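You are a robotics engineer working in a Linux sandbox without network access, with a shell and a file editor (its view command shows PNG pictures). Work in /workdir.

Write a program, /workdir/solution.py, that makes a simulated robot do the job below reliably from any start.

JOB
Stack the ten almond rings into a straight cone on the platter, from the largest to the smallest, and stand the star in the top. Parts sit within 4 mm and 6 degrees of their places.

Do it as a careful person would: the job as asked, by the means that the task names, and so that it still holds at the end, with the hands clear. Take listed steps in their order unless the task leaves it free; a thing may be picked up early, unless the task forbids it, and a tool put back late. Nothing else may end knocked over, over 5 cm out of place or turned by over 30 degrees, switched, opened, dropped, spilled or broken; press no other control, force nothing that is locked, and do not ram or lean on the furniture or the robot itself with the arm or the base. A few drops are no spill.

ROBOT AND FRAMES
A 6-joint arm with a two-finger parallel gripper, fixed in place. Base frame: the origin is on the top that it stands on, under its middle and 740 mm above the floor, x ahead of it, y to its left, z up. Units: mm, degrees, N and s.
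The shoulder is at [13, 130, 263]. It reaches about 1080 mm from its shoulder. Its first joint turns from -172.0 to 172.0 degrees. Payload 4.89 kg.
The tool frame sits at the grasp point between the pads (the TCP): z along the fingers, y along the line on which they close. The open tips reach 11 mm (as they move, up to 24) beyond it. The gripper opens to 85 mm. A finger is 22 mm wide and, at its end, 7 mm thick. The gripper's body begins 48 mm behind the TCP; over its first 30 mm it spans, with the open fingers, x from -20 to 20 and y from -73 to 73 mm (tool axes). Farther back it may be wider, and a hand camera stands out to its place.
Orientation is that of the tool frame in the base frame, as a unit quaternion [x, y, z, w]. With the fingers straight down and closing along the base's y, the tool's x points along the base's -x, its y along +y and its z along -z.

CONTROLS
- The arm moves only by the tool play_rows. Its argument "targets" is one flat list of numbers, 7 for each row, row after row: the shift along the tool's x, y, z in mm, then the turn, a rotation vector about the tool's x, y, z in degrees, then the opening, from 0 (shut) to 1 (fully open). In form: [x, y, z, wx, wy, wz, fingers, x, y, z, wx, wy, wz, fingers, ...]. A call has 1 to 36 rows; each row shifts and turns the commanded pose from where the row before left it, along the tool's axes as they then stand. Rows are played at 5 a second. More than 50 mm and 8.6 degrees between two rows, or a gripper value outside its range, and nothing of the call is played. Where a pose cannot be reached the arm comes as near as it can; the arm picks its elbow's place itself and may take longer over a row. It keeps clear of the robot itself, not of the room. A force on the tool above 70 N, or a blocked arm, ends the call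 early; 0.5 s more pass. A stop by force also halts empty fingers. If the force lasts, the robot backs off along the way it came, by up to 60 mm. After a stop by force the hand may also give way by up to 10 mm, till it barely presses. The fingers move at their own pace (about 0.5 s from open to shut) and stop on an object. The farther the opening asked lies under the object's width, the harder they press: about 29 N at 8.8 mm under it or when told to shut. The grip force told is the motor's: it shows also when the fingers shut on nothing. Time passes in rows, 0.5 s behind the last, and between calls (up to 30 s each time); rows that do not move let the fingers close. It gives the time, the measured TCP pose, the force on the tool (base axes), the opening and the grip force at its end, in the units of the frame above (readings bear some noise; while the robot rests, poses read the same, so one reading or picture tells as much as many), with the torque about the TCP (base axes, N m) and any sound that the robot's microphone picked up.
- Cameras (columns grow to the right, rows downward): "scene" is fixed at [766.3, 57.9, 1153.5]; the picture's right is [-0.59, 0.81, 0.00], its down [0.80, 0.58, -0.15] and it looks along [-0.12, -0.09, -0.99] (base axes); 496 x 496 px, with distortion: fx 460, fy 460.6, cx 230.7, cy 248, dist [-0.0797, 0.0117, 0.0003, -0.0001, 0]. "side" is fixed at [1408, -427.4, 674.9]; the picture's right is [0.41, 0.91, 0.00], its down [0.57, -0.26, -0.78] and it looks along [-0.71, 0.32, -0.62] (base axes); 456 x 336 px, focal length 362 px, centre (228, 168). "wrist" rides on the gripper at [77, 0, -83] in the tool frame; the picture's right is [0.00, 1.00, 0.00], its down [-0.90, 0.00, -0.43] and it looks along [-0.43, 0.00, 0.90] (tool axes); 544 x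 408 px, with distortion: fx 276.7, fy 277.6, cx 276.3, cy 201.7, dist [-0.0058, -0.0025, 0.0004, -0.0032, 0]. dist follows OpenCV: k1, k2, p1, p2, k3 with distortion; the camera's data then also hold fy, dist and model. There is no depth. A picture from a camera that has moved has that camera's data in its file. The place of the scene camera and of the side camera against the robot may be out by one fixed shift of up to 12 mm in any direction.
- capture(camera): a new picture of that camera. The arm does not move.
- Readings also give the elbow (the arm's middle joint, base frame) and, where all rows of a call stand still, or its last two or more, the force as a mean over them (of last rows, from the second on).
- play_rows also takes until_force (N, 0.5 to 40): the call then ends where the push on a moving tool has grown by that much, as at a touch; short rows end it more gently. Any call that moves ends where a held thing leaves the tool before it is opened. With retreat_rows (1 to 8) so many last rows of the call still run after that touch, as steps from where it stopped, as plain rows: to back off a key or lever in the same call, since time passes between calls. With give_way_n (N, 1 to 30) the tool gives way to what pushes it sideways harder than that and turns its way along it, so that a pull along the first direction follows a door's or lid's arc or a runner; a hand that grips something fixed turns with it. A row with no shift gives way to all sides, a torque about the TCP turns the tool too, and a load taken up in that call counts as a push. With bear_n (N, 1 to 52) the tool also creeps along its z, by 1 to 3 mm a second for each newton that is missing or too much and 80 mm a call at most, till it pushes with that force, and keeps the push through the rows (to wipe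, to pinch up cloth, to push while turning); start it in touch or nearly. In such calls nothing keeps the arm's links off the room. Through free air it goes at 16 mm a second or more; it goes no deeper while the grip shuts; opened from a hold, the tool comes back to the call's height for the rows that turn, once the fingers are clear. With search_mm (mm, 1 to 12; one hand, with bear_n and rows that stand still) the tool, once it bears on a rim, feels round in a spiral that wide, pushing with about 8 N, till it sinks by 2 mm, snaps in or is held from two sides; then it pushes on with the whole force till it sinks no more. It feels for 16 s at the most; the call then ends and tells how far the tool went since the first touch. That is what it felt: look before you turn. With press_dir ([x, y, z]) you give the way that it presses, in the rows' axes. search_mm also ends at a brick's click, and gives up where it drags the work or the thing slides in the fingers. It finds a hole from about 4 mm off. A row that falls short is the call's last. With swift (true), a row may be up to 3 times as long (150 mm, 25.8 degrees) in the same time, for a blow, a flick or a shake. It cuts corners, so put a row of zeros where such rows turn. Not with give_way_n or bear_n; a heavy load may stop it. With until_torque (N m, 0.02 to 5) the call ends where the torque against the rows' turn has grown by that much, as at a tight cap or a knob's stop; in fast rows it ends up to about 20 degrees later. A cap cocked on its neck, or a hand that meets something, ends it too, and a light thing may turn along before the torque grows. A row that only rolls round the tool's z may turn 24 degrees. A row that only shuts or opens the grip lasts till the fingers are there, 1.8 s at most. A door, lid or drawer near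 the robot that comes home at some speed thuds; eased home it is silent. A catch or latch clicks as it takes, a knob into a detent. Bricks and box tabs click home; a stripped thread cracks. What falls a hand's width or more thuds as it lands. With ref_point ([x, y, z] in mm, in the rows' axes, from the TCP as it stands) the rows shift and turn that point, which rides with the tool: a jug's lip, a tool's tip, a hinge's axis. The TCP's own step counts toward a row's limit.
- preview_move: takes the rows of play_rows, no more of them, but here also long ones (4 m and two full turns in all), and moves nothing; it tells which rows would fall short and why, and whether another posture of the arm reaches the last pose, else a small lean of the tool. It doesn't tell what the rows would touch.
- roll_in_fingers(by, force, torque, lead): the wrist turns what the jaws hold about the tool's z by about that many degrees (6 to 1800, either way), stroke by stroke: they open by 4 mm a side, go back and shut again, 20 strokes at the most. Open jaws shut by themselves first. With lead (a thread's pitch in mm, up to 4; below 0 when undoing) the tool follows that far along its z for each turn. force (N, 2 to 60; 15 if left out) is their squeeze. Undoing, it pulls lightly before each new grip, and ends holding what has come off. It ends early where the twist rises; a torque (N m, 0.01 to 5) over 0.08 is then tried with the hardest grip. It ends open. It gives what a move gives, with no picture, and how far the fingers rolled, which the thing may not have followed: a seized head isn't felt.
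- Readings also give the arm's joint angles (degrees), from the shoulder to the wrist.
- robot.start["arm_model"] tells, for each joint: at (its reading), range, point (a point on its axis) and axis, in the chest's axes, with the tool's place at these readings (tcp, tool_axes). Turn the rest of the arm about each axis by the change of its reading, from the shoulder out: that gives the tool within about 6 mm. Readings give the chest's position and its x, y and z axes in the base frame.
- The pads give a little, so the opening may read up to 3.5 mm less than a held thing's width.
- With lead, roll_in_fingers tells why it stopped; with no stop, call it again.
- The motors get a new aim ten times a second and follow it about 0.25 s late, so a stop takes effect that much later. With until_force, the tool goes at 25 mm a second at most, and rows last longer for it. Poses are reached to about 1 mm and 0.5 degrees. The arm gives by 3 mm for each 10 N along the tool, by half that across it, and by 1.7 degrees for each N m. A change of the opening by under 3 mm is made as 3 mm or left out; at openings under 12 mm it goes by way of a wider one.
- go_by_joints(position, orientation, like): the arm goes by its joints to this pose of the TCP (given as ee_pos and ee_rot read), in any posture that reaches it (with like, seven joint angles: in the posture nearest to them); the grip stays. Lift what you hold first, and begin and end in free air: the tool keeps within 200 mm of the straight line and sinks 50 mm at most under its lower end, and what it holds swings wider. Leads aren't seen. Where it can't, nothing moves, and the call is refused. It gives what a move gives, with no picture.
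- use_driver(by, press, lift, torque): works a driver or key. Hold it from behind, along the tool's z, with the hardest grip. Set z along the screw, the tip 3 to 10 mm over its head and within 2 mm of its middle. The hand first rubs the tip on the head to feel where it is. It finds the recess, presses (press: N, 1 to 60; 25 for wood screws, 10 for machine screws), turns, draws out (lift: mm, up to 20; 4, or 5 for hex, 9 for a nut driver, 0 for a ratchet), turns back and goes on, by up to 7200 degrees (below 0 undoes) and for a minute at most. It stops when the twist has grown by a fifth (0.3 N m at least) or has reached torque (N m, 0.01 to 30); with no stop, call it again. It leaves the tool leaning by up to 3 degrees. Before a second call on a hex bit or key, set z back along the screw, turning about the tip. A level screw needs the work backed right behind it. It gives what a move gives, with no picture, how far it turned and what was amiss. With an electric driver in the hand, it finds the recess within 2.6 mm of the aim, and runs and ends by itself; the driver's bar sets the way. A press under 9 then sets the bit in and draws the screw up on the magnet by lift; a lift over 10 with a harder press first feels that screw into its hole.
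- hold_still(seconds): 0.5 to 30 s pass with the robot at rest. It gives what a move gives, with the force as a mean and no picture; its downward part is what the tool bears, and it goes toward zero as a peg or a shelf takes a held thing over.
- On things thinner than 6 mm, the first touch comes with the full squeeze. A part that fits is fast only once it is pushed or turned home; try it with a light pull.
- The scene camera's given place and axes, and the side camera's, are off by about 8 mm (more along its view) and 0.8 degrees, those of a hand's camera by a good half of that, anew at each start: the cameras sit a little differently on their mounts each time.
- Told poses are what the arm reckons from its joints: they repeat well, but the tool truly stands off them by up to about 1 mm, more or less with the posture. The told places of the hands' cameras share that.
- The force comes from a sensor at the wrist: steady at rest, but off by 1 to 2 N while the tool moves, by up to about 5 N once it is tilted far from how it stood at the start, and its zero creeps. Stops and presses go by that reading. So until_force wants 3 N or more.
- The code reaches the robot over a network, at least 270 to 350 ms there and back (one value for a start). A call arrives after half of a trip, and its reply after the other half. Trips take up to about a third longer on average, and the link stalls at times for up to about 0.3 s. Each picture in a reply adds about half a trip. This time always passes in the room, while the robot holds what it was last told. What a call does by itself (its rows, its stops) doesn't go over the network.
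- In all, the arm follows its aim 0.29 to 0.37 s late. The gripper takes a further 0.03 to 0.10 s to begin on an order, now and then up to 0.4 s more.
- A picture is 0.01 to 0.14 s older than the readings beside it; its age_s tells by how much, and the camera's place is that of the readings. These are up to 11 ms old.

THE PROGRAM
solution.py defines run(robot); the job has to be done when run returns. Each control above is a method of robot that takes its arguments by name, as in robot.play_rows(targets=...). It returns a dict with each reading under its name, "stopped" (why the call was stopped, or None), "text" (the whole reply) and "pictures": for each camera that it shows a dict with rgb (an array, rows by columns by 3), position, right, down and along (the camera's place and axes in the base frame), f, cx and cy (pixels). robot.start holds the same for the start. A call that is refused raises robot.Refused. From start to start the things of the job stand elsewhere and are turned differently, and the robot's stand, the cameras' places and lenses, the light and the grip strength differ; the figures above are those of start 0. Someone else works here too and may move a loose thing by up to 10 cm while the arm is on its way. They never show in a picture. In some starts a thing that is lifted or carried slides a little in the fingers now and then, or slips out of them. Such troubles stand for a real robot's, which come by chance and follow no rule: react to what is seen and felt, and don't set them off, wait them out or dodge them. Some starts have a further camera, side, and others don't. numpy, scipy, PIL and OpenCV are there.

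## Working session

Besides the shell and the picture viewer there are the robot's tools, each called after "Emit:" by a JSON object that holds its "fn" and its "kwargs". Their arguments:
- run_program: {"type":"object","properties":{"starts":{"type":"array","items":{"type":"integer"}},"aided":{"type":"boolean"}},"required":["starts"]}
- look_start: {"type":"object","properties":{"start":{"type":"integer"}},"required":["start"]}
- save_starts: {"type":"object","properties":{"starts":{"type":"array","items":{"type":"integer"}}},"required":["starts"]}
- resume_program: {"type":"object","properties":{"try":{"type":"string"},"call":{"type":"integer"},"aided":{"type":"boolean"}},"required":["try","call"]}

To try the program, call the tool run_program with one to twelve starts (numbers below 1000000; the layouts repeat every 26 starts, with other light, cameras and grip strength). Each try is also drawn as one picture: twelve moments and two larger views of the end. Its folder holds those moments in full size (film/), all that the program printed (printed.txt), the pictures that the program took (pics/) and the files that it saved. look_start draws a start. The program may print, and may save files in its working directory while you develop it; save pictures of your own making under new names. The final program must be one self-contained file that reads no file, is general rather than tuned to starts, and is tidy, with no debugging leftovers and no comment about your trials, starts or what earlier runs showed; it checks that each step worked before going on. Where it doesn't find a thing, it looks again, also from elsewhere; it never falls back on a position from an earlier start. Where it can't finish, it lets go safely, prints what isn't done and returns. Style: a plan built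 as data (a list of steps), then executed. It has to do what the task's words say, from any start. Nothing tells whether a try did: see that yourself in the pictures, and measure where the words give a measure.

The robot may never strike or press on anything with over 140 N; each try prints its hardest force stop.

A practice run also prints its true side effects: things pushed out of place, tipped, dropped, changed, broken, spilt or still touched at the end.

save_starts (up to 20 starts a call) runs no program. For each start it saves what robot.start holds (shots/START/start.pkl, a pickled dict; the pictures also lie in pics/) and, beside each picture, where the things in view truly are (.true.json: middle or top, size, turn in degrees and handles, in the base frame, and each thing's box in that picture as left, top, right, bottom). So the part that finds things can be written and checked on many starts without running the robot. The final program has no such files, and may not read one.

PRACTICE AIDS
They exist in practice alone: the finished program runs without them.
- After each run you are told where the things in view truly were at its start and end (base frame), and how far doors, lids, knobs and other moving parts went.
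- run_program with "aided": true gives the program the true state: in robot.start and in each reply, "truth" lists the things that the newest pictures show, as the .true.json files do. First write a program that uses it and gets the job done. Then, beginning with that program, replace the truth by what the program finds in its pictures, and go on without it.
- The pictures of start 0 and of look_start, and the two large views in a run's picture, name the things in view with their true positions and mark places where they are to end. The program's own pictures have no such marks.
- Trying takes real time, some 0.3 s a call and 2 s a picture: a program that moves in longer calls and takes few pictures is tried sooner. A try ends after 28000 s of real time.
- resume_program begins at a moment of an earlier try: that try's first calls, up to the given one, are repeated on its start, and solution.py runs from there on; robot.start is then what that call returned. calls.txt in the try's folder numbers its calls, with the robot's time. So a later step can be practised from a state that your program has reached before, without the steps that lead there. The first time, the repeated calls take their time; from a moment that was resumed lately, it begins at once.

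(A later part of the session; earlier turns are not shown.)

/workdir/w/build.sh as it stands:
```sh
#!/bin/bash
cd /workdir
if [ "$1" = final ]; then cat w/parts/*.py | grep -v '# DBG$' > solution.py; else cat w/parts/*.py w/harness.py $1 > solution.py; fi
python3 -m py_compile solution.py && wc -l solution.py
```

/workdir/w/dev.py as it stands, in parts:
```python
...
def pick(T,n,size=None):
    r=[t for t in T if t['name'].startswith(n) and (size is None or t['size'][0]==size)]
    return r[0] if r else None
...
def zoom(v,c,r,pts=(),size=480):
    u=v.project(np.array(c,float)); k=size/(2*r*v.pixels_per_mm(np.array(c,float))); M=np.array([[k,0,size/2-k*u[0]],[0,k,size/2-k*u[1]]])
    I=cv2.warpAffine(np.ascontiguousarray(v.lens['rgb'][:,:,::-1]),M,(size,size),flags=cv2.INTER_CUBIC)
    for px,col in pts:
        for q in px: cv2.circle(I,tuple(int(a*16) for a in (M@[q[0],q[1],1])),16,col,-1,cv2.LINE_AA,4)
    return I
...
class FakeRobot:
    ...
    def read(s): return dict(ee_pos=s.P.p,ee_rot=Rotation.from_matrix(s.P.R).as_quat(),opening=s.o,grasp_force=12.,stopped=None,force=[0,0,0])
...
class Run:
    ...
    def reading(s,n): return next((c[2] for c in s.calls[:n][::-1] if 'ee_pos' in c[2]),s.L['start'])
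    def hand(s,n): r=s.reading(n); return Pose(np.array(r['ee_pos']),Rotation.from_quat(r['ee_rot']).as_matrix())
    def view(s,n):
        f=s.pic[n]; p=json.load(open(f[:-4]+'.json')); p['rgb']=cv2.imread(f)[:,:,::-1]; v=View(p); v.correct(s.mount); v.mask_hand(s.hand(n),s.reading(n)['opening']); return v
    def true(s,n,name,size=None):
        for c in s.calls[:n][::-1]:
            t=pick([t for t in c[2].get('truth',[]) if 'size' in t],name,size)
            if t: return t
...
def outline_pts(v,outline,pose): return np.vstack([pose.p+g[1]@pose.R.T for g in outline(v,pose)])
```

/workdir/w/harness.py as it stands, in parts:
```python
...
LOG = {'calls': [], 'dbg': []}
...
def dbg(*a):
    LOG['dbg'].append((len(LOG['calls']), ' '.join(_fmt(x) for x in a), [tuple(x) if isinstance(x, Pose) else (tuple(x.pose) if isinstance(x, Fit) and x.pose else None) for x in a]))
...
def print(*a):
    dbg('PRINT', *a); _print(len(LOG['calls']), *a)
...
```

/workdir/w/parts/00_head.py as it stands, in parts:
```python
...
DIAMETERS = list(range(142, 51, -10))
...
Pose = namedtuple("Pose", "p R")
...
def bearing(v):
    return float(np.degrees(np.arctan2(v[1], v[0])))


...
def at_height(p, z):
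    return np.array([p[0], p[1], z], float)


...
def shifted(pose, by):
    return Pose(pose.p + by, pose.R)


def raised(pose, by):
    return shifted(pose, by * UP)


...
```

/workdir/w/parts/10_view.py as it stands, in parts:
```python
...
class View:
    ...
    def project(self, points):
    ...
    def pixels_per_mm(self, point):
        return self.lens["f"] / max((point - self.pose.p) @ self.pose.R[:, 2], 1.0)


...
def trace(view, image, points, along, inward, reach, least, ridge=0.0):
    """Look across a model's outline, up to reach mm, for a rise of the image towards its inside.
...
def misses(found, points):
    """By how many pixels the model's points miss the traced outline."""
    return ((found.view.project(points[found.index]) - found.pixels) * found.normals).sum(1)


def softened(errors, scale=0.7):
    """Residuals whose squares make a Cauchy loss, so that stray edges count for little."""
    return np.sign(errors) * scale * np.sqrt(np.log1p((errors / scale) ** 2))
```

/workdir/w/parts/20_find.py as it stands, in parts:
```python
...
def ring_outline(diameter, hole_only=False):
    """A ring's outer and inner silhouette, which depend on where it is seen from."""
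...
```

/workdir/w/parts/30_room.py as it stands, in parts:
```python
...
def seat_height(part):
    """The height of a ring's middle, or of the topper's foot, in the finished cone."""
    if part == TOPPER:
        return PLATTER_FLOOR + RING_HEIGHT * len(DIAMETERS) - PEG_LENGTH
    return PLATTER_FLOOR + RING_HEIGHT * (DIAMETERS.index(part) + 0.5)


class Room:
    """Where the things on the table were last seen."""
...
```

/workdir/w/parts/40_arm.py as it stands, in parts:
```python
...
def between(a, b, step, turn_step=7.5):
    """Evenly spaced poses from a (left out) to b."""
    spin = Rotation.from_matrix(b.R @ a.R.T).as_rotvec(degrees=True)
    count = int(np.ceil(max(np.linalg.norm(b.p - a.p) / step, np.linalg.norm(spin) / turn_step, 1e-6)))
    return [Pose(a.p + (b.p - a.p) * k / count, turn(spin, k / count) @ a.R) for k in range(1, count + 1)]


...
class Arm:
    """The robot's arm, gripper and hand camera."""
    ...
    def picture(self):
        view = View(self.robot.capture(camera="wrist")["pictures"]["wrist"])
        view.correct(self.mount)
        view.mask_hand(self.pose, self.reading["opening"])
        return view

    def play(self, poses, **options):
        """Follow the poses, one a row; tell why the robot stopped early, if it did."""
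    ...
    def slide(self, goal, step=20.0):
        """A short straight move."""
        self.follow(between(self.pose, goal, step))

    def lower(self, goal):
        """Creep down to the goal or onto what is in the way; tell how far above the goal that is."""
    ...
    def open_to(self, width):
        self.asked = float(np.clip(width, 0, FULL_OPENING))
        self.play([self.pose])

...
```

View /workdir/runs/012_start52/film.png

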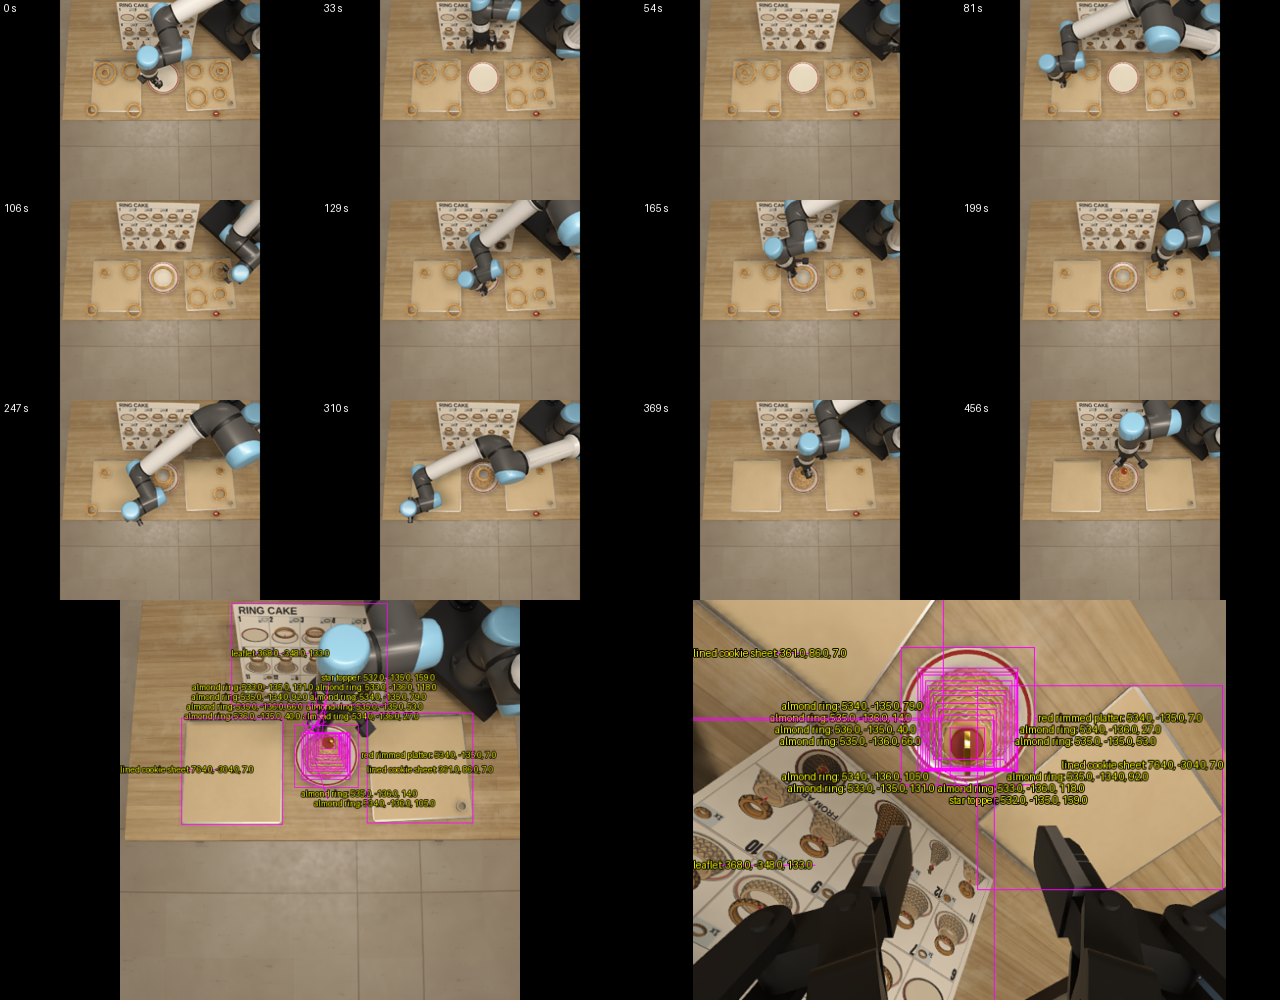

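```bash
cd /workdir/runs; grep -v ' low ' 012_start54/dbg.txt | cut -c1-170
```

```text
13 cal [-4.7 -0.35 1.7 -0.41 -0.18 -0.09] [544.0 2.6 -0.09] [0.06 0.05 0.05 0.03 0.06]
25 cal [-3.3 0.49 1.4 -0.36 -0.38 0.20] [544.1 2.4 -0.04] [0.07 0.08 0.07 0.05 0.09 0.05]
29 map [52, 132, 122, 82, 102, 'topper', 112, 62, 142, 92, 72]
31 meas 142 <[733.2 -289.6 10.1] t0.6 s0.92 v1.00>
34 hover <[733.2 -289.6 10.1] t0.6 s0.84 v0.76> <[733.3 -289.6 10.1] t0.4 s0.90 v0.88>
34 grasp [749.6 -228.2 29.9] 0 15.0
37 grip 2.3 14.0 5.0
39 grip 4.1 13.7 9.8
42 inhand [599.6 2.3 75.1] t0.3 <[599.9 4.2 75.0] t1.8 s0.68 v0.53>
42 plat <[544.1 2.3 -0.04] t0.0 s0.80 v0.57>
45 down -0.5 [0.20 0.50 0.70] [543.9 2.6 14.2] t0.1
49 plat <[544.0 2.7 -0.04] t0.0 s1.00 v0.89>
49 check <[544.0 5.0 14.5] t0.0 s0.99 v1.00> 2.3
51 grasp [599.0 -26.8 34.4] 0 15.0
54 grip 2.3 15.2 7.4
56 grip 3.5 14.8 12.3
59 inhand [571.5 50.2 74.8] t0.0 <[571.1 49.6 74.2] t1.2 s0.76 v0.48>
59 plat <[544.2 2.4 -0.04] t0.0 s0.87 v0.51>
62 down 0.2 [0.00 0.60 0.40] [544.9 2.4 14.7] t0.0
66 plat <[544.2 2.3 -0.04] t0.0 s1.00 v0.89>
66 check <[548.6 -0.94 14.5] t0.0 s1.00 v1.00> 5.4
68 grasp [516.8 54.0 34.4] 0 15.0
71 grip 2.3 14.4 5.7
73 grip 3.9 14.0 10.3
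76 inhand [593.0 30.3 74.2] t0.3 <[593.3 31.9 73.0] t0.9 s0.73 v0.53>
76 plat <[543.6 2.2 -0.04] t0.0 s0.83 v0.59>
79 down 0.0 [0.80 0.10 0.60] [543.8 2.3 14.4] t0.4
83 plat <[543.9 2.5 -0.04] t0.0 s1.00 v0.87>
83 check <[543.8 4.9 14.5] t0.0 s1.00 v1.00> 2.4
85 grasp [598.8 -26.9 34.4] 0 15.0
88 grip 2.3 14.8 9.1
90 grip 3.2 14.8 11.5
93 inhand [571.9 50.3 74.2] t0.2 <[572.3 49.1 74.1] t0.9 s0.77 v0.48>
93 plat <[544.3 2.2 -0.04] t0.0 s0.87 v0.50>
96 down 0.1 [0.60 0.10 0.70] [544.1 1.6 14.8] t0.3
100 plat <[544.1 2.4 -0.04] t0.0 s1.00 v0.89>
100 check <[547.7 -1.7 14.5] t0.0 s0.98 v1.00> 5.5
102 meas 132 <[258.5 223.0 10.7] t0.4 s0.93 v1.00>
105 hover <[258.5 223.0 10.7] t0.4 s0.87 v0.77> <[258.5 222.9 10.6] t0.4 s0.91 v0.89>
105 grasp [309.1 193.6 30.7] 0 15.0
108 grip 2.3 15.2 8.7
110 grip 3.3 15.2 13.2
113 inhand [592.3 28.5 88.0] t0.2 <[591.4 26.3 85.8] t2.8 s0.79 v0.52>
113 plat <[543.8 2.1 -0.04] t0.0 s0.85 v0.68>
116 down 0.5 [-0.30 0.00 0.80] [544.4 1.7 27.9] t0.4
120 plat <[544.0 2.5 -0.04] t0.0 s1.00 v0.87>
120 check <[545.4 2.9 27.5] t0.0 s0.73 v1.00> 1.5
122 meas 122 <[479.1 216.8 10.6] t0.4 s0.93 v1.00>
125 hover <[479.1 216.8 10.6] t0.4 s0.85 v0.79> <[479.0 216.9 10.0] t0.6 s0.91 v0.90>
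125 grasp [452.2 263.0 30.4] 1 15.0
128 grip 2.3 15.2 9.9
131 inhand [599.1 2.7 101.1] t0.3 <[598.6 3.3 101.6] t0.9 s0.65 v0.58>
131 plat <[543.8 2.7 -0.04] t0.0 s0.84 v0.71>
134 down -0.1 [-0.30 0.20 1.2] [543.8 3.1 40.5] t0.2
138 plat <[543.9 2.5 -0.04] t0.0 s1.00 v0.89>
138 check <[543.9 3.2 40.5] t0.0 s0.93 v1.00> 0.7
140 meas 112 <[673.2 -128.9 10.1] t0.7 s0.92 v1.00>
143 hover <[673.2 -128.8 10.1] t0.7 s0.87 v0.79> <[673.3 -128.9 10.1] t0.5 s0.91 v0.90>
143 grasp [673.1 -80.4 30.1] 0 15.0
146 grip 2.3 15.6 9.1
148 grip 3.2 15.2 13.5
151 inhand [598.8 2.1 113.4] t0.3 <[598.5 3.0 113.2] t0.8 s0.69 v0.57>
151 plat <[544.1 2.7 -0.04] t0.0 s0.88 v0.72>
154 down -0.4 [0.00 0.00 0.90] [544.2 3.0 52.8] t0.4
158 plat <[544.0 2.4 -0.04] t0.0 s1.00 v0.89>
158 check <[544.1 3.1 53.5] t0.0 s1.00 v1.00> 0.7
160 meas 102 <[359.7 102.8 10.8] t0.8 s0.91 v1.00>
163 hover <[359.7 102.8 10.8] t0.8 s0.83 v0.80> <[359.7 102.8 10.3] t0.6 s0.90 v0.91>
163 grasp [359.6 146.3 30.2] 1 15.0
166 grip 2.3 15.2 7.1
168 grip 3.6 14.8 14.2
171 inhand [598.1 -12.8 125.4] t0.1 <[597.7 -10.8 125.9] t1.0 s0.73 v0.56>
171 plat <[544.3 2.5 -0.04] t0.0 s0.83 v0.72>
174 down -0.5 [0.40 0.10 0.90] [544.5 2.3 66.0] t0.1
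178 plat <[544.1 2.4 -0.04] t0.0 s1.00 v0.90>
178 check <[544.4 3.1 66.5] t0.0 s0.94 v1.00> 0.7
180 meas 92 <[788.4 -40.9 10.1] t0.9 s0.90 v1.00>
183 hover <[788.4 -40.9 10.1] t0.9 s0.86 v0.83> <[788.5 -41.0 9.6] t0.5 s0.91 v0.92>
183 grasp [798.2 -3.8 29.6] 1 15.0
186 grip 2.3 15.6 10.3
187 PRINT stack the 92 mm ring: stopped in row 5: the held thing left the tool; the commanded pose is now the measured one
191 meas 92 <[789.6 -37.6 9.8] t0.6 s0.92 v1.00>
194 hover <[789.6 -37.6 9.8] t0.6 s0.88 v0.82> <[789.5 -37.6 9.7] t0.4 s0.91 v0.91>
194 grasp [799.4 -0.27 29.5] 0 15.0
197 grip 2.3 15.6 11.3
200 inhand [597.0 -11.9 139.1] t0.3 <[596.1 -11.0 140.6] t0.8 s0.68 v0.54>
200 plat <[544.1 2.2 -0.04] t0.0 s0.81 v0.74>
203 down -0.8 [0.50 -0.50 0.00] [544.9 2.2 78.8] t0.2
207 plat <[544.2 2.5 -0.04] t0.0 s1.00 v0.91>
207 check <[544.7 2.3 79.5] t0.0 s0.91 v1.00> 0.6
209 meas 82 <[375.9 306.3 11.1] t0.6 s0.91 v1.00>
212 hover <[375.9 306.3 11.1] t0.6 s0.78 v0.83> <[375.9 306.3 10.2] t0.6 s0.89 v0.92>
212 grasp [375.7 339.8 30.0] 1 15.0
215 grip 2.3 16.0 13.3
216 PRINT stack the 82 mm ring: stopped in row 5: the held thing left the tool; the commanded pose is now the measured one
220 meas 82 <[375.8 309.3 10.5] t0.4 s0.92 v1.00>
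223 hover <[375.8 309.3 10.5] t0.4 s0.76 v0.82> <[375.7 309.5 10.1] t0.8 s0.88 v0.91>
223 grasp [366.8 341.8 30.1] 1 15.0
226 grip 2.3 16.0 13.8
229 inhand [590.5 -25.3 152.7] t0.2 <[591.4 -25.6 153.4] t1.4 s0.79 v0.50>
229 plat <[544.4 2.6 -0.04] t0.0 s0.79 v0.76>
232 down -0.0 [0.30 -0.20 0.50] [544.0 2.9 92.4] t0.3
236 plat <[544.0 2.5 -0.04] t0.0 s1.00 v0.92>
236 check <[544.0 0.92 92.5] t0.0 s0.96 v1.00> 1.6
238 meas 72 <[871.3 -127.5 11.0] t0.4 s0.89 v1.00>
241 hover <[871.3 -127.5 11.0] t0.4 s0.87 v1.00> <[871.1 -127.5 10.3] t0.8 s0.89 v1.00>
241 grasp [871.0 -127.6 21.5] 1 72
244 grip 4.5 69.2 4.9
246 grip 7.7 67.6 13.7
249 inhand [592.2 -23.7 164.1] t0.5 <[592.2 -23.7 163.0] t1.0 s0.92 v0.87>
249 plat <[543.9 2.1 -0.04] t0.0 s0.85 v0.76>
252 down 0.2 [-0.30 -0.20 0.10] [543.3 2.2 105.7] t0.3
256 plat <[544.2 2.3 -0.04] t0.0 s1.00 v1.00>
256 check <[543.3 1.6 105.5] t0.0 s0.89 v1.00> 1.1
258 meas 62 <[733.2 -289.7 10.6] t0.1 s0.89 v1.00>
261 hover <[733.2 -289.6 10.6] t0.1 s0.88 v1.00> <[733.1 -289.5 10.5] t0.2 s0.88 v1.00>
261 grasp [733.2 -289.6 24.6] 0 62
264 grip 4.5 59.1 4.2
266 grip 8.0 57.2 12.9
269 inhand [595.2 -13.0 178.7] t0.2 <[595.0 -13.8 178.2] t0.9 s0.93 v0.85>
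269 plat <[544.0 2.1 -0.04] t0.0 s1.00 v0.77>
272 down 0.1 [0.10 -0.30 0.50] [544.3 3.0 118.6] t0.1
276 plat <[543.9 2.3 -0.04] t0.0 s1.00 v1.00>
276 check <[543.9 1.5 118.5] t0.0 s0.90 v1.00> 0.8
278 meas 52 <[258.6 222.9 10.5] t0.4 s0.88 v1.00>
281 hover <[258.6 222.9 10.5] t0.4 s0.86 v1.00> <[258.3 222.9 10.5] t0.6 s0.87 v1.00>
281 grasp [261.3 223.5 28.4] 10 52
284 grip 4.5 49.7 7.2
286 grip 6.8 48.8 14.7
289 inhand [596.2 -11.1 192.5] t0.4 <[595.4 -10.2 192.5] t0.8 s0.85 v0.84>
289 plat <[544.1 2.6 -0.04] t0.0 s0.88 v1.00>
292 down 0.1 [0.40 -1.3 0.70] [544.6 3.1 131.6] t0.1
296 plat <[543.9 2.5 -0.04] t0.0 s1.00 v1.00>
296 check <[544.9 3.4 131.5] t0.0 s0.49 v1.00> 1.4
296 PRINT stack the 52 mm ring: the ring is not on the cone
299 meas 52 <[546.7 3.6 127.6] t4.5 s0.61 v1.00>
302 hover <[546.7 3.6 127.6] t4.5 s0.18 v1.00> <[544.6 2.8 130.7] t4.6 s0.58 v1.00>
302 PRINT stack the 52 mm ring: it has been moved
305 meas 52 <[544.0 1.4 125.7] t4.3 s0.87 v1.00>
308 hover <[544.0 1.4 125.7] t4.3 s0.56 v1.00> <[544.1 2.3 128.2] t3.1 s0.76 v1.00>
308 grasp [544.5 1.5 144.4] 3 52
311 grip 4.5 50.1 6.1
313 grip 7.3 48.8 14.6
316 inhand [530.1 -50.4 190.7] t0.4 <[531.4 -49.2 193.5] t2.2 s0.85 v0.83>
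316 plat <[544.2 2.4 -0.04] t0.0 s1.00 v0.78>
319 down 0.7 [0.30 -0.60 0.50] [543.5 2.4 132.2] t0.1
323 plat <[544.2 2.2 -0.04] t0.0 s1.00 v1.00>
323 check <[542.4 1.6 131.5] t0.0 s0.44 v1.00> 1.9
323 PRINT stack the 52 mm ring: the ring is not on the cone
326 meas 52 <[542.7 0.60 127.1] t4.6 s0.83 v1.00>
329 hover <[542.7 0.60 127.1] t4.6 s0.25 v1.00> <[543.2 1.3 130.7] t4.9 s0.69 v1.00>
329 grasp [543.0 -0.09 146.8] 5 52
332 grip 4.5 49.7 6.3
334 grip 7.2 48.8 14.2
337 inhand [583.2 -36.8 191.7] t0.2 <[582.6 -35.0 192.5] t5.2 s0.89 v0.84>
337 plat <[544.1 2.3 -0.04] t0.0 s1.00 v0.78>
340 down 1.3 [0.20 -0.30 -0.60] [543.6 2.4 132.8] t0.2
344 plat <[544.1 2.6 -0.04] t0.0 s1.00 v1.00>
344 check <[544.8 3.6 131.5] t0.0 s0.47 v1.00> 1.3
344 PRINT stack the 52 mm ring: the ring is not on the cone
347 meas 52 <[545.5 2.4 127.6] t5.8 s0.60 v1.00>
368 PRINT stack the 52 mm ring: it is not to be seen
388 PRINT stack the 52 mm ring: it is not to be seen
389 PRINT Not done: stack the 52 mm ring; stand the star in the top; take the hand clear
```

```bash
cd /workdir/w; cat > t14.py <<'E'
exec(open('dev.py').read())
r=Run('/workdir/runs/012_start54')
for n in list(range(42,67))+list(range(184,190)):
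    c=r.calls[n-1]; t=pick([t for t in c[2].get('truth',[]) if 'size' in t],'alm',142 if n<100 else 92)
    print(n,c[0],len(c[1].get('targets',[]))//7,c[2].get('ee_pos'),c[2].get('force'),c[2].get('opening'),c[2].get('grasp_force'),t and (t['centre'],t['tilt']),c[2].get('stopped'))
print(r.calls[186][2]['text'][:600])
ims=[]
for n in (276,296,323):
    v=r.view(n); D=62 if n==276 else 52
    P=Pose(np.array([544,3.5,seat_height(D)]),np.eye(3))
    ims.append(zoom(v,P.p,45,[(v.project(outline_pts(v,ring_outline(D,True),P))[::3],(0,255,0))],400))
cv2.imwrite('m1.png',np.hstack(ims))
E
python3 t14.py
```

```text
42 capture 0 None None None None ([599.0, 3.0, 75.0], 0) None
43 play_rows 5 [545.0, 65.9, 64.1] [0.5, 0.4, -0.6] 13.7 9.5 ([544.0, 3.0, 44.0], 0) None
44 play_rows 3 [544.4, 66.3, 43.6] [0.0, 0.5, 0.2] 13.7 9.2 ([544.0, 4.0, 23.0], 1) None
45 play_rows 6 [544.8, 66.4, 34.2] [0.2, 0.5, 0.7] 13.7 8.9 ([544.0, 3.0, 14.0], 0) stopped in row 6: the force on the tool changed by as much as was asked; the commanded pose now lies on the row's line, as far along as the tool got
46 play_rows 1 [544.8, 66.4, 34.2] [0.1, 0.4, 0.5] 26.8 0.1 ([544.0, 3.0, 14.0], 0) None
47 play_rows 5 [544.0, 66.5, 109.5] [0.5, 0.4, 0.1] 26.8 0.1 ([544.0, 3.0, 14.0], 0) None
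48 play_rows 5 [596.0, 1.1, 175.1] [0.0, -0.1, -0.5] 26.8 0.0 ([544.0, 3.0, 14.0], 0) None
49 capture 0 None None None None ([544.0, 3.0, 14.0], 0) None
50 play_rows 1 [596.1, 1.2, 175.1] [-0.3, -0.2, -0.6] 26.8 0.0 ([544.0, 3.0, 14.0], 0) None
51 play_rows 11 [598.7, -26.5, 82.9] [0.3, 0.7, -0.2] 26.8 0.0 ([544.0, 3.0, 14.0], 0) None
52 play_rows 1 [599.9, -26.9, 70.5] [0.0, 0.7, 0.5] 26.8 0.0 ([544.0, 3.0, 14.0], 0) None
53 play_rows 19 [598.1, -26.6, 33.9] [-0.1, 0.1, 0.0] 26.8 0.1 ([544.0, 3.0, 14.0], 0) None
54 play_rows 1 [598.0, -26.5, 33.9] [-0.1, 0.9, -0.1] 15.2 7.4 ([546.0, 1.0, 14.0], 0) None
55 play_rows 1 [598.0, -26.6, 33.9] [0.1, 0.3, 0.0] 26.8 0.0 ([546.0, 1.0, 14.0], 0) None
56 play_rows 1 [597.9, -26.5, 33.9] [-0.3, 0.7, 0.3] 14.8 12.3 ([547.0, 0.0, 14.0], 0) None
57 play_rows 5 [598.2, -26.6, 89.0] [0.0, 0.6, -1.0] 14.8 11.8 ([547.0, 0.0, 69.0], 0) None
58 play_rows 4 [625.4, 18.7, 94.2] [0.0, 0.4, -0.8] 15.2 12.2 ([575.0, 46.0, 75.0], 0) None
59 capture 0 None None None None ([575.0, 45.0, 75.0], 0) None
60 play_rows 5 [598.3, -28.9, 63.7] [-0.1, 0.6, -0.4] 15.2 12.0 ([548.0, -2.0, 44.0], 0) None
61 play_rows 3 [598.4, -28.9, 41.7] [-0.1, 0.6, -0.5] 15.2 11.8 ([548.0, -2.0, 22.0], 0) None
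62 play_rows 6 [598.8, -29.1, 34.1] [0.0, 0.6, 0.4] 15.2 12.5 ([548.0, -2.0, 14.0], 0) stopped in row 6: the force on the tool changed by as much as was asked; the commanded pose now lies on the row's line, as far along as the tool got
63 play_rows 1 [598.8, -29.1, 34.1] [0.0, 0.6, 0.1] 27.2 0.1 ([548.0, -2.0, 14.0], 0) None
64 play_rows 5 [598.2, -28.9, 109.4] [-0.4, 0.2, -0.4] 27.2 0.1 ([548.0, -2.0, 14.0], 0) None
65 play_rows 5 [570.7, 46.2, 177.0] [-0.4, 0.4, -0.7] 27.2 0.1 ([548.0, -2.0, 14.0], 0) None
66 capture 0 None None None None ([548.0, -2.0, 14.0], 0) None
184 play_rows 1 [798.0, -3.9, 65.2] [-0.1, -0.6, 0.0] 26.8 0.1 ([788.0, -41.0, 10.0], 0) None
185 play_rows 18 [798.8, -3.7, 29.5] [0.3, -0.4, 0.4] 26.8 0.0 ([788.0, -41.0, 10.0], 0) None
186 play_rows 1 [798.8, -3.7, 29.6] [-0.1, -0.1, 0.5] 15.6 10.3 ([789.0, -40.0, 11.0], 0) None
187 play_rows 5 [798.8, -3.7, 78.0] [0.4, 0.3, 0.2] 12.0 0.1 ([789.0, -38.0, 10.0], 0) stopped in row 5: the held thing left the tool; the commanded pose is now the measured one
188 play_rows 1 [798.7, -3.7, 78.0] [0.7, -0.2, -0.1] 27.2 0.1 ([789.0, -38.0, 10.0], 0) None
189 play_rows 5 [798.3, -3.7, 152.9] [0.2, -0.3, -0.3] 27.2 0.0 ([789.0, -38.0, 10.0], 0) None
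t: 338.7
ee_pos: [798.8, -3.7, 78.0]
ee_rot: [0.132, 0.991, 0.0, 0.003]
force: [0.4, 0.3, 0.2]
moment: [-0.05, 0.06, -0.02]
opening: 12.0
grasp_force: 0.1
joint angles: [-10.7, 46.9, 0.0, 79.7, 126.9, 90.0, 4.4]
elbow: [365.9, -51.0, 552.9]
joints allow a turn about the tool's z of: [170.0, -180.0]
chest position: [-0.1, 0.0, 263.1]
chest axes: [[1.0, 0.0, 0.0], [0.0, 1.0, 0.0], [0.0, 0.0, 1.0]]
stopped in row 5: the held thing left the tool; the commanded pose is now the measured one
```

View /workdir/w/m1.png

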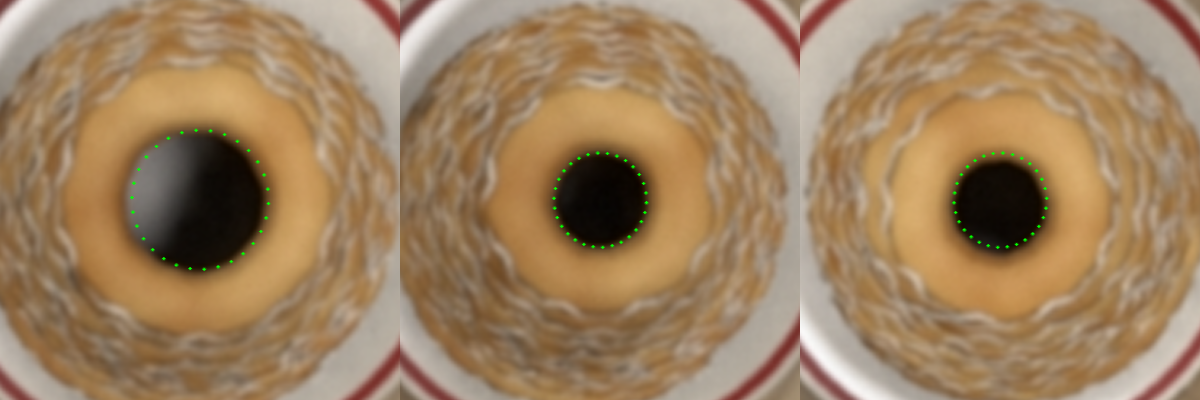

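```bash
cd /workdir/w; cat ex6.py; cat > t15.py <<'E'
exec(open('dev.py').read())
r=Run('/workdir/runs/012_start54')
for n in (31,42,49,59,66,83,100):
    c=r.calls[n-1]; t=pick([t for t in c[2].get('truth',[]) if 'size' in t],'alm',142)
    if t: print(n,{k:v for k,v in t.items() if k not in('box','name')})
    else: print(n,[(t['name'],t.get('size')) for t in c[2].get('truth',[])])
# radial profile of the hole and rim
for n in (31,49,66,83,100):
    v=r.view(n); t=r.true(n,'alm',142); P=Pose(at_height(t['centre'],10.5 if n==31 else 14.5),np.eye(3))
    for (im,pts,al,inw,least,_) in ring_outline(142)(v,P):
        tr=trace(v,im,P.p+pts,al,inw,7,least)
        e=np.full(90,np.nan); e[tr.index]=misses(tr,P.p+pts)/v.pixels_per_mm(P.p)
        print(n,np.nanmean(e.reshape(18,5),1).round(1))
print([ (c[2]['moment'],c[2]['force']) for c in r.calls[32:47] if 'moment' in c[2]])
cv2.imwrite('m1.png',np.hstack([zoom(r.view(n),at_height(r.true(n,'alm',142)['centre'],12),90,(),440) for n in (31,49,100)]))
E
python3 t15.py 2>&1 | grep -v Warn
```

```text
def dev_run(robot):
    arm = Arm(robot, Room()); arm.asked = 27
    def snap(): arm.picture(); dbg('snap', arm.pose, arm.reading['opening'], arm.reading['grasp_force'])
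    arm.open_to(27); snap()
    arm.open_to(12.2); snap()
    arm.slide(raised(arm.pose, 12), 12); snap()
    arm.slide(raised(arm.pose, 60), 12); snap()
    robot.hold_still(seconds=5); snap()
    arm.slide(raised(arm.pose, -65), 12); arm.lower(raised(arm.pose, -10)); snap()
    arm.open_to(27); snap()
    arm.slide(raised(arm.pose, 60), 12); snap()
31 {'centre': [733.0, -290.0, 10.0], 'size': [142.0, 142.0, 13.0], 'yaw': 134.0, 'tilt': 0, 'foot_top_z': [4.0, 17.0]}
42 {'centre': [599.0, 3.0, 75.0], 'size': [142.0, 142.0, 13.0], 'yaw': 149.0, 'tilt': 0, 'foot_top_z': [68.0, 82.0]}
49 {'centre': [544.0, 3.0, 14.0], 'size': [142.0, 142.0, 13.0], 'yaw': 148.0, 'tilt': 0, 'foot_top_z': [8.0, 21.0]}
59 {'centre': [575.0, 45.0, 75.0], 'size': [142.0, 142.0, 13.0], 'yaw': 149.0, 'tilt': 0, 'foot_top_z': [68.0, 81.0]}
66 {'centre': [548.0, -2.0, 14.0], 'size': [142.0, 142.0, 13.0], 'yaw': 149.0, 'tilt': 0, 'foot_top_z': [8.0, 21.0]}
83 {'centre': [544.0, 3.0, 14.0], 'size': [142.0, 142.0, 13.0], 'yaw': 151.0, 'tilt': 0, 'foot_top_z': [8.0, 21.0]}
100 {'centre': [547.0, -3.0, 14.0], 'size': [142.0, 142.0, 13.0], 'yaw': 152.0, 'tilt': 0, 'foot_top_z': [8.0, 21.0]}
31 [-0.3 -0.3 -0.4 -0.4 -0.3 -0.2 -0.5 -0.4  0.3 -0.1 -0.1  0.5  0.5  0.2  0.   0.1  0.  -0.6]
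31 [ 0.1  0.1  0.6  0.3  0.2 -0.1 -0.7 -0.8 -1.3 -1.1 -1.  -0.9 -0.6 -0.6 -0.3 -0.1 -0.1  0.1]
49 [-0.7 -0.7 -0.6 -1.1 -1.1 -1.  -1.4 -1.4 -0.9  0.3  1.1  1.8  2.9  2.8  2.1  1.6  1.   0.2]
49 [ 0.2  0.4  0.   0.5  0.5  0.4  0.7  0.9  0.3 -1.  -1.8 -2.6 -3.8 -3.7 -3.1 -2.2 -1.7 -0.7]
66 [-1.2 -0.9 -0.5 -0.6 -0.3 -0.1 -0.4 -0.3 -0.   0.7  1.1  1.4  2.3  2.   1.2  0.5 -0.1 -0.7]
66 [ 0.9  0.5 -0.1  0.1 -0.1 -0.4 -0.3 -0.1 -0.3 -1.2 -1.9 -2.3 -3.2 -3.  -2.4 -1.3 -0.2  0.1]
83 [-0.4 -0.5 -0.5 -0.9 -0.9 -1.  -1.3 -1.4 -1.   0.1  0.9  1.5  2.7  2.7  2.2  1.7  1.2  0.5]
83 [-0.5  0.1 -0.1  0.4  0.4  0.5  0.8  0.9  0.9 -0.4 -1.6 -2.3 -3.6 -3.6 -3.3 -2.4 -1.5 -0.9]
100 [-1.4 -1.1 -0.9 -0.9 -0.6 -0.3 -0.2 -0.3 -0.   0.9  1.4  1.8  2.6  2.4  1.6  0.7  0.1 -0.7]
100 [ 1.   0.8  0.2  0.3  0.  -0.2 -0.1 -0.1 -0.4 -1.4 -2.1 -2.8 -3.6 -3.4 -2.7 -1.6 -0.6  0.4]
[([-0.06, 0.0, -0.01], [0.1, 0.4, 0.3]), ([0.01, 0.01, -0.01], [0.2, 0.0, -0.2]), ([-0.04, -0.01, 0.02], [0.0, 0.4, 0.5]), ([-0.04, 0.0, 0.02], [0.2, 0.6, 0.2]), ([-0.02, 0.01, 0.02], [0.2, 0.3, 0.3]), ([-0.06, -0.03, 0.01], [-0.4, 0.4, 0.7]), ([-0.03, -0.03, -0.01], [-0.1, 0.6, -0.3]), ([-0.01, 0.07, 0.0], [0.4, 0.5, -0.4]), ([0.0, 0.08, -0.02], [0.5, 0.4, -0.6]), ([-0.01, 0.01, 0.0], [0.0, 0.5, 0.2]), ([-0.06, -0.03, 0.03], [0.2, 0.5, 0.7]), ([-0.06, 0.0, 0.01], [0.1, 0.4, 0.5]), ([-0.03, 0.06, -0.01], [0.5, 0.4, 0.1])]
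```

View /workdir/w/m1.png

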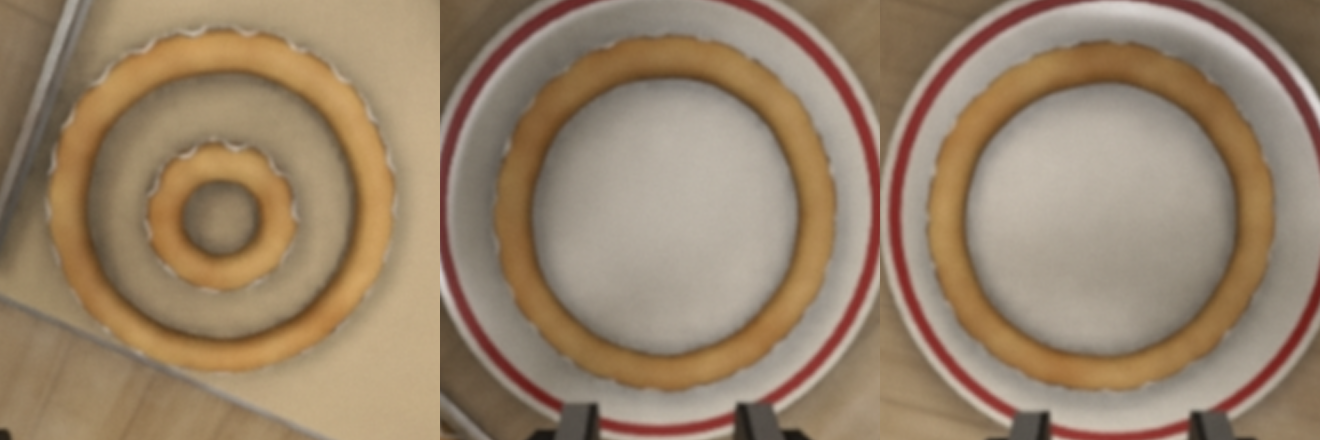

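```bash
cd /workdir/w; cat > ex7.py <<'E'
def dev_run(robot):
    arm = Arm(robot, Room()); arm.asked = 27
    def tr():
        t=[t for t in arm.reading.get('truth',[]) if t.get('size',[0])[0]==142]
        return (t[0]['centre'],t[0]['tilt']) if t else None
    home=arm.pose
    for pinch in (1.6,2.1,2.5,2.9,3.3,4.0,5.0):
        arm.open_to(15-pinch); f=arm.reading['grasp_force']; o=arm.reading['opening']
        s1=arm.play(between(arm.pose,raised(home,55),12)); a=tr()
        arm.picture(); dbg('held',len(LOG['calls']))
        s2=arm.play(between(arm.pose,shifted(home,[-100,100,100]),32)+between(shifted(home,[-100,100,100]),raised(home,30),32)); b=tr()
        arm.slide(raised(home,12),8); arm.lower(raised(home,-1)); f2=arm.reading['grasp_force']
        arm.open_to(27); c=tr()
        arm.slide(raised(home,60),15); arm.slide(shifted(home,[-15,-60,140]),30); arm.picture(); dbg('free',len(LOG['calls']))
        arm.slide(raised(home,60),30); arm.slide(raised(home,12),15); arm.lower(home)
        print(pinch,o,f,f2,a,b,c,s1,s2)
E
./build.sh w/ex7.py
```

```text
1244 solution.py
```

Emit:
{"fn": "resume_program", "kwargs": {"try": "012_start54", "call": 36, "aided": true}}

```text
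start 54: the program ran to its end; ended at 233 s after 93 calls; force stops 0; side effects: none; picture: runs/013_start54/film.png
truly, at the start (base frame, mm): red rimmed platter middle [544.0, 2.0, 7.0], turned 135.0 degrees; almond ring middle [733.0, -290.0, 10.0], turned 134.0 degrees; almond ring middle [258.0, 223.0, 10.0], turned 169.0 degrees; almond ring middle [479.0, 217.0, 10.0], turned -154.0 degrees; almond ring middle [673.0, -129.0, 10.0], turned -69.0 degrees; almond ring middle [360.0, 103.0, 10.0], turned -80.0 degrees; almond ring middle [788.0, -41.0, 10.0], turned 38.0 degrees; almond ring middle [376.0, 306.0, 10.0], turned -6.0 degrees; almond ring middle [871.0, -128.0, 10.0], turned 34.0 degrees; almond ring middle [733.0, -290.0, 10.0], turned 70.0 degrees; almond ring middle [258.0, 223.0, 10.0], turned 105.0 degrees; star topper middle [281.0, 447.0, 13.0], turned -137.0 degrees; leaflet middle [350.0, -187.0, 133.0], turned 135.0 degrees; lined cookie sheet middle [362.0, 220.0, 7.0], turned 132.0 degrees
truly, at the end (base frame, mm): red rimmed platter middle [544.0, 2.0, 7.0], turned 135.0 degrees; almond ring middle [734.0, -289.0, 10.0], turned 132.0 degrees; almond ring middle [258.0, 223.0, 10.0], turned 169.0 degrees; almond ring middle [479.0, 217.0, 10.0], turned -154.0 degrees; almond ring middle [673.0, -129.0, 10.0], turned -69.0 degrees; almond ring middle [360.0, 103.0, 10.0], turned -80.0 degrees; almond ring middle [788.0, -41.0, 10.0], turned 38.0 degrees; almond ring middle [376.0, 306.0, 10.0], turned -6.0 degrees; almond ring middle [871.0, -128.0, 10.0], turned 34.0 degrees; almond ring middle [733.0, -290.0, 10.0], turned 70.0 degrees; almond ring middle [258.0, 223.0, 10.0], turned 105.0 degrees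; star topper middle [281.0, 447.0, 13.0], turned -137.0 degrees; lined cookie sheet middle [738.0, -187.0, 7.0], turned 134.0 degrees; leaflet middle [350.0, -187.0, 133.0], turned 135.0 degrees
13 1.6 14.4 3.9 2.6 ([733.0, -287.0, 50.0], 13) ([733.0, -288.0, 25.0], 13) ([733.0, -288.0, 10.0], 0) None None
26 2.1 14.4 4.2 3.0 ([733.0, -288.0, 57.0], 7) ([733.0, -289.0, 30.0], 9) ([733.0, -289.0, 10.0], 0) None None
39 2.5 13.7 3.4 2.4 ([733.0, -286.0, 46.0], 17) ([734.0, -287.0, 25.0], 13) ([733.0, -289.0, 10.0], 0) None None
54 2.9 13.3 3.1 0.1 ([734.0, -284.0, 11.0], 0) ([734.0, -284.0, 10.0], 0) ([734.0, -284.0, 10.0], 0) stopped in row 5: the held thing left the tool; the commanded pose is now the measured one None
67 3.3 13.7 8.4 4.7 ([733.0, -288.0, 56.0], 7) ([734.0, -288.0, 31.0], 7) ([734.0, -289.0, 10.0], 0) None None
80 4.0 13.3 7.2 6.4 ([733.0, -289.0, 65.0], 0) ([733.0, -288.0, 35.0], 5) ([733.0, -288.0, 10.0], 0) None None
93 5.0 13.3 12.8 12.1 ([733.0, -289.0, 64.0], 1) ([733.0, -289.0, 39.0], 1) ([734.0, -289.0, 10.0], 0) None None
```

```bash
cd /workdir/w; cat > t16.py <<'E'
exec(open('dev.py').read())
import warnings; warnings.simplefilter('ignore')
r=Run('/workdir/runs/013_start54'); r.mount=Run('/workdir/runs/012_start54').mount
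fs=sorted(glob.glob(r.d+'/pics/*wrist.png')); print(len(fs),len(r.pic),[os.path.basename(f) for f in fs][-15:])
r.pic=dict(zip(sorted(r.pic),fs[-len(r.pic):]))
for d in r.dbg('free'):
    n=d[0]; v=r.view(n); t=r.true(n,'alm',142); P=Pose(at_height(t['centre'],10.5),np.eye(3))
    (im,pts,al,inw,least,_)=ring_outline(142)(v,P)[0]
    tr=trace(v,im,P.p+pts,al,inw,7,least)
    e=misses(tr,P.p+pts)/v.pixels_per_mm(P.p); a=np.radians(tr.index*4.)
    A=np.column_stack([np.ones_like(a),np.cos(a),np.sin(a),np.cos(2*a),np.sin(2*a)])
    x=least_squares(lambda x:softened(A@x-e),np.zeros(5)).x
    print(n,len(e),x.round(2),'ell %.2f'%np.hypot(*x[3:]))
for c in r.calls[:40]:
    if 'targets' in c[1]: print(round(c[1]['targets'][6]*85,1),c[2]['opening'],c[2]['grasp_force'],end=' | ')
E
python3 t16.py
```

```text
14 14 ['050_wrist.png', '059_wrist.png', '067_wrist.png', '076_wrist.png', '083_wrist.png', '092_wrist.png', '099_wrist.png', '110_wrist.png', '117_wrist.png', '125_wrist.png', '132_wrist.png', '140_wrist.png', '147_wrist.png', '155_wrist.png']
10 90 [-0.11 -0.44 -0.09 -0.05  0.06] ell 0.08
23 90 [-0.13 -0.1  -0.76 -0.04  0.13] ell 0.14
36 90 [-0.1  -0.34 -0.31 -0.02  0.09] ell 0.10
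51 90 [-0.14 -0.02 -0.62 -0.04  0.12] ell 0.13
64 90 [-0.17  0.28 -0.46 -0.07  0.13] ell 0.15
77 90 [-0.1  -0.32  0.11 -0.05  0.05] ell 0.07
90 90 [-0.16  0.02  0.07 -0.07  0.06] ell 0.09
13.4 14.4 3.9 | 13.4 14.4 4.4 | 13.4 14.0 3.7 | 13.4 14.0 2.7 | 13.4 14.0 2.6 | 27.0 26.8 0.0 | 27.0 26.8 0.0 | 27.0 26.8 0.0 | 27.0 26.8 0.0 | 27.0 26.8 0.0 | 27.0 26.8 0.0 | 12.9 14.4 4.2 | 12.9 14.0 4.0 | 12.9 14.0 4.3 | 12.9 14.0 3.8 | 12.9 14.0 3.0 | 27.0 27.6 0.1 | 27.0 27.6 0.1 | 27.0 27.6 0.1 | 27.0 27.6 0.0 | 27.0 27.6 0.0 | 27.0 27.6 0.0 | 12.5 13.7 3.4 | 12.5 14.0 4.8 | 12.5 13.7 3.3 | 12.5 13.7 2.7 | 12.5 13.7 2.4 | 27.0 27.2 0.0 | 27.0 27.2 0.1 | 27.0 27.2 0.0 | 27.0 27.2 0.1 | 27.0 27.2 0.0 | 27.0 27.2 0.1 | 12.1 13.3 3.1 | 
```

```bash
cd /workdir/w; cat > t17.py <<'E'
exec(open('dev.py').read())
import warnings; warnings.simplefilter('ignore')
def ell(v,D,P,k=0,reach=7):
    (im,pts,al,inw,least,_)=ring_outline(D)(v,P)[k]
    W=P.p+pts@P.R.T
    tr=trace(v,im,W,al@P.R.T,inw@P.R.T,reach,least)
    e=misses(tr,W)/v.pixels_per_mm(P.p); a=np.radians(tr.index*4.)
    A=np.column_stack([np.ones_like(a),np.cos(a),np.sin(a),np.cos(2*a),np.sin(2*a)])
    x=least_squares(lambda x:softened(A@x-e),np.zeros(5)).x
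    return '%d %s ell %.2f at %.0f'%(len(e),x.round(1),np.hypot(*x[3:]),np.degrees(np.arctan2(x[4],x[3]))/2%180)
r=Run('/workdir/runs/013_start54'); r.mount=Run('/workdir/runs/012_start54').mount
for d in r.dbg('held'):
    n=d[0]; t=r.true(n,'alm',142)
    if t['tilt']<3: print(n,ell(r.view(n),142,Pose(np.array(t['centre']),np.eye(3)),reach=9))
for s in (52,53,54):
    r=Run('/workdir/runs/012_start%d'%s)
    for d in r.dbg('check'):
        n=d[0]; z=d[2][1][0][2]; D=DIAMETERS[int(round((z-14.5)/13))]; t=r.true(n,'alm',D)
        g=[x for x in r.dbg('grip') if x[0]<n][-1]; h=r.hand(n-4)
        print(s,n,D,g[1].split()[-1],'close %.0f'%(bearing(h.R[:,1])%180),ell(r.view(n),D,Pose(at_height(t['centre'],z),np.eye(3)),reach=6))
E
python3 t17.py
```

```text
42 68 [-0.1 -0.1 -0.3 -0.1  0.1] ell 0.13 at 73
70 52 [ 2.2 -0.5 -1.8 -0.1  2.5] ell 2.51 at 46
83 52 [ 2.7  0.1 -2.6 -0.2  2.9] ell 2.86 at 47
52 49 142 16.0 close 75 90 [-0.2  0.3 -0.1 -0.   0. ] ell 0.06 at 65
52 69 132 10.9 close 60 90 [ 0.3 -0.3  0.  -0.1  0.3] ell 0.34 at 55
52 87 122 11.1 close 45 90 [ 0.1  0.9  0.1  0.  -0. ] ell 0.05 at 146
52 105 112 11.0 close 60 90 [0.1 1.2 0.4 0.  0. ] ell 0.06 at 22
52 125 102 15.2 close 75 90 [ 0.2  1.1  0.3 -0.1  0.1] ell 0.13 at 58
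52 143 92 11.1 close 60 90 [0.2 0.8 0.4 0.  0.1] ell 0.14 at 44
52 161 82 10.9 close 45 90 [0.3 0.9 0.5 0.  0.1] ell 0.08 at 34
52 183 72 15.4 close 45 90 [ 0.2  0.7  0.3  0.2 -0.1] ell 0.20 at 168
52 203 62 14.7 close 60 90 [ 0.2  0.9  0.6  0.2 -0.2] ell 0.30 at 155
52 223 52 16.0 close 75 90 [ 0.4  0.3 -0.   0.1 -0.1] ell 0.15 at 151
53 49 142 10.9 close 90 90 [-0.4 -0.1 -0.  -0.   0.1] ell 0.06 at 54
53 67 132 10.5 close 75 90 [-0.1  0.3  0.5 -0.1  0. ] ell 0.06 at 76
53 87 122 14.2 close 75 90 [-0.1  0.4 -0.3 -0.1  0. ] ell 0.08 at 75
53 107 112 14.5 close 75 90 [ 0.   0.1  0.7  0.1 -0.1] ell 0.12 at 153
53 127 102 14.8 close 75 90 [ 0.1  0.4  0.7  0.1 -0. ] ell 0.08 at 164
53 145 92 10.8 close 75 90 [0.3 1.1 0.3 0.  0.2] ell 0.21 at 45
53 163 82 15.2 close 60 90 [ 0.3  0.7  1.2 -0.   0.1] ell 0.10 at 46
53 220 72 9.9 close 105 90 [ 0.3  0.9  1.   0.1 -0.1] ell 0.13 at 168
53 240 62 12.7 close 120 90 [ 0.5  0.  -0.   0.2 -0. ] ell 0.19 at 176
53 260 52 11.6 close 90 90 [ 0.5  0.4 -0.1  0.1  0. ] ell 0.07 at 8
54 49 142 9.8 close 90 90 [ 0.3  0.  -1.9 -0.5  0.3] ell 0.62 at 76
54 66 142 12.3 close 150 90 [ 0.2 -0.6 -1.1 -0.6  0.2] ell 0.62 at 79
54 83 142 10.3 close 120 90 [ 0.3  0.2 -1.8 -0.6  0.2] ell 0.60 at 80
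54 100 142 11.5 close 150 90 [ 0.3 -0.8 -1.4 -0.6  0.2] ell 0.63 at 82
54 120 132 13.2 close 120 90 [ 0.9 -0.7  1.1 -0.7 -0.5] ell 0.91 at 108
54 138 122 9.9 close 90 90 [ 0.4 -0.   1.1 -0.2 -0.3] ell 0.38 at 117
54 158 112 13.5 close 90 90 [ 0.2 -0.1 -0.1 -0.1 -0.1] ell 0.15 at 106
54 178 102 14.2 close 75 90 [ 0.2  0.7  0.9  0.  -0. ] ell 0.03 at 135
54 207 92 11.3 close 75 90 [0.5 0.5 0.8 0.  0.2] ell 0.17 at 40
54 236 82 13.8 close 60 90 [0.5 1.1 0.9 0.  0.2] ell 0.20 at 45
54 256 72 13.7 close 60 90 [ 0.5  0.9  1.3  0.1 -0.1] ell 0.16 at 148
54 276 62 12.9 close 75 90 [ 0.5  0.4  0.4  0.2 -0.3] ell 0.31 at 150
54 296 52 14.7 close 75 90 [ 0.9  0.1  0.5  0.1 -0.1] ell 0.14 at 167
54 323 52 14.6 close 165 90 [ 1.  -0.2  0.   0.1 -0.1] ell 0.17 at 161
54 344 52 14.2 close 45 90 [ 1.1  0.3  0.3  0.1 -0. ] ell 0.09 at 171
```

```bash
cd /workdir/w; cat > t18.py <<'E'
exec(open('dev.py').read())
for d in sorted(glob.glob('/workdir/runs/01[02]_start*')):
    r=Run(d)
    for g in r.dbg('grasp'):
        n=g[0]; w=float(g[1].split()[-1]); nxt=[x for x in r.dbg('inhand') if x[0]>n]
        if w!=15 or not nxt: continue
        m=[x for x in r.dbg('meas') if x[0]<=n][-1]; D=int(m[1].split()[1])
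        gs=[x for x in r.dbg('grip') if n<x[0]<min(nxt[0][0],n+12)]
        t0=r.true(gs[0][0]-1,'alm',D); t1=r.true(gs[-1][0],'alm',D); t2=r.true(nxt[0][0],'alm',D)
        h=r.hand(gs[-1][0]); h2=r.hand(nxt[0][0]); s=np.sign((h.p-t1['centre'])@h.R[:,1])
        f=lambda h,t:((h.p-t['centre'])@h.R[:,1]*s-(D-15)/2)
        print(d[-11:],n,D,'ang %3.0f'%((bearing(h.p-t1['centre'])-t1['yaw'])%360),'before %.1f gripped %.1f staged %.1f'%(f(h,t0),f(h,t1),f(h2,t2)),'tilt',t2['tilt'],[x[1][5:] for x in gs])
E
python3 t18.py
```

```text
Traceback (most recent call last):
  File "/workdir/w/t18.py", line 9, in <module>
    t0=r.true(gs[0][0]-1,'alm',D); t1=r.true(gs[-1][0],'alm',D); t2=r.true(nxt[0][0],'alm',D)
              ~~^^^
IndexError: list index out of range
```

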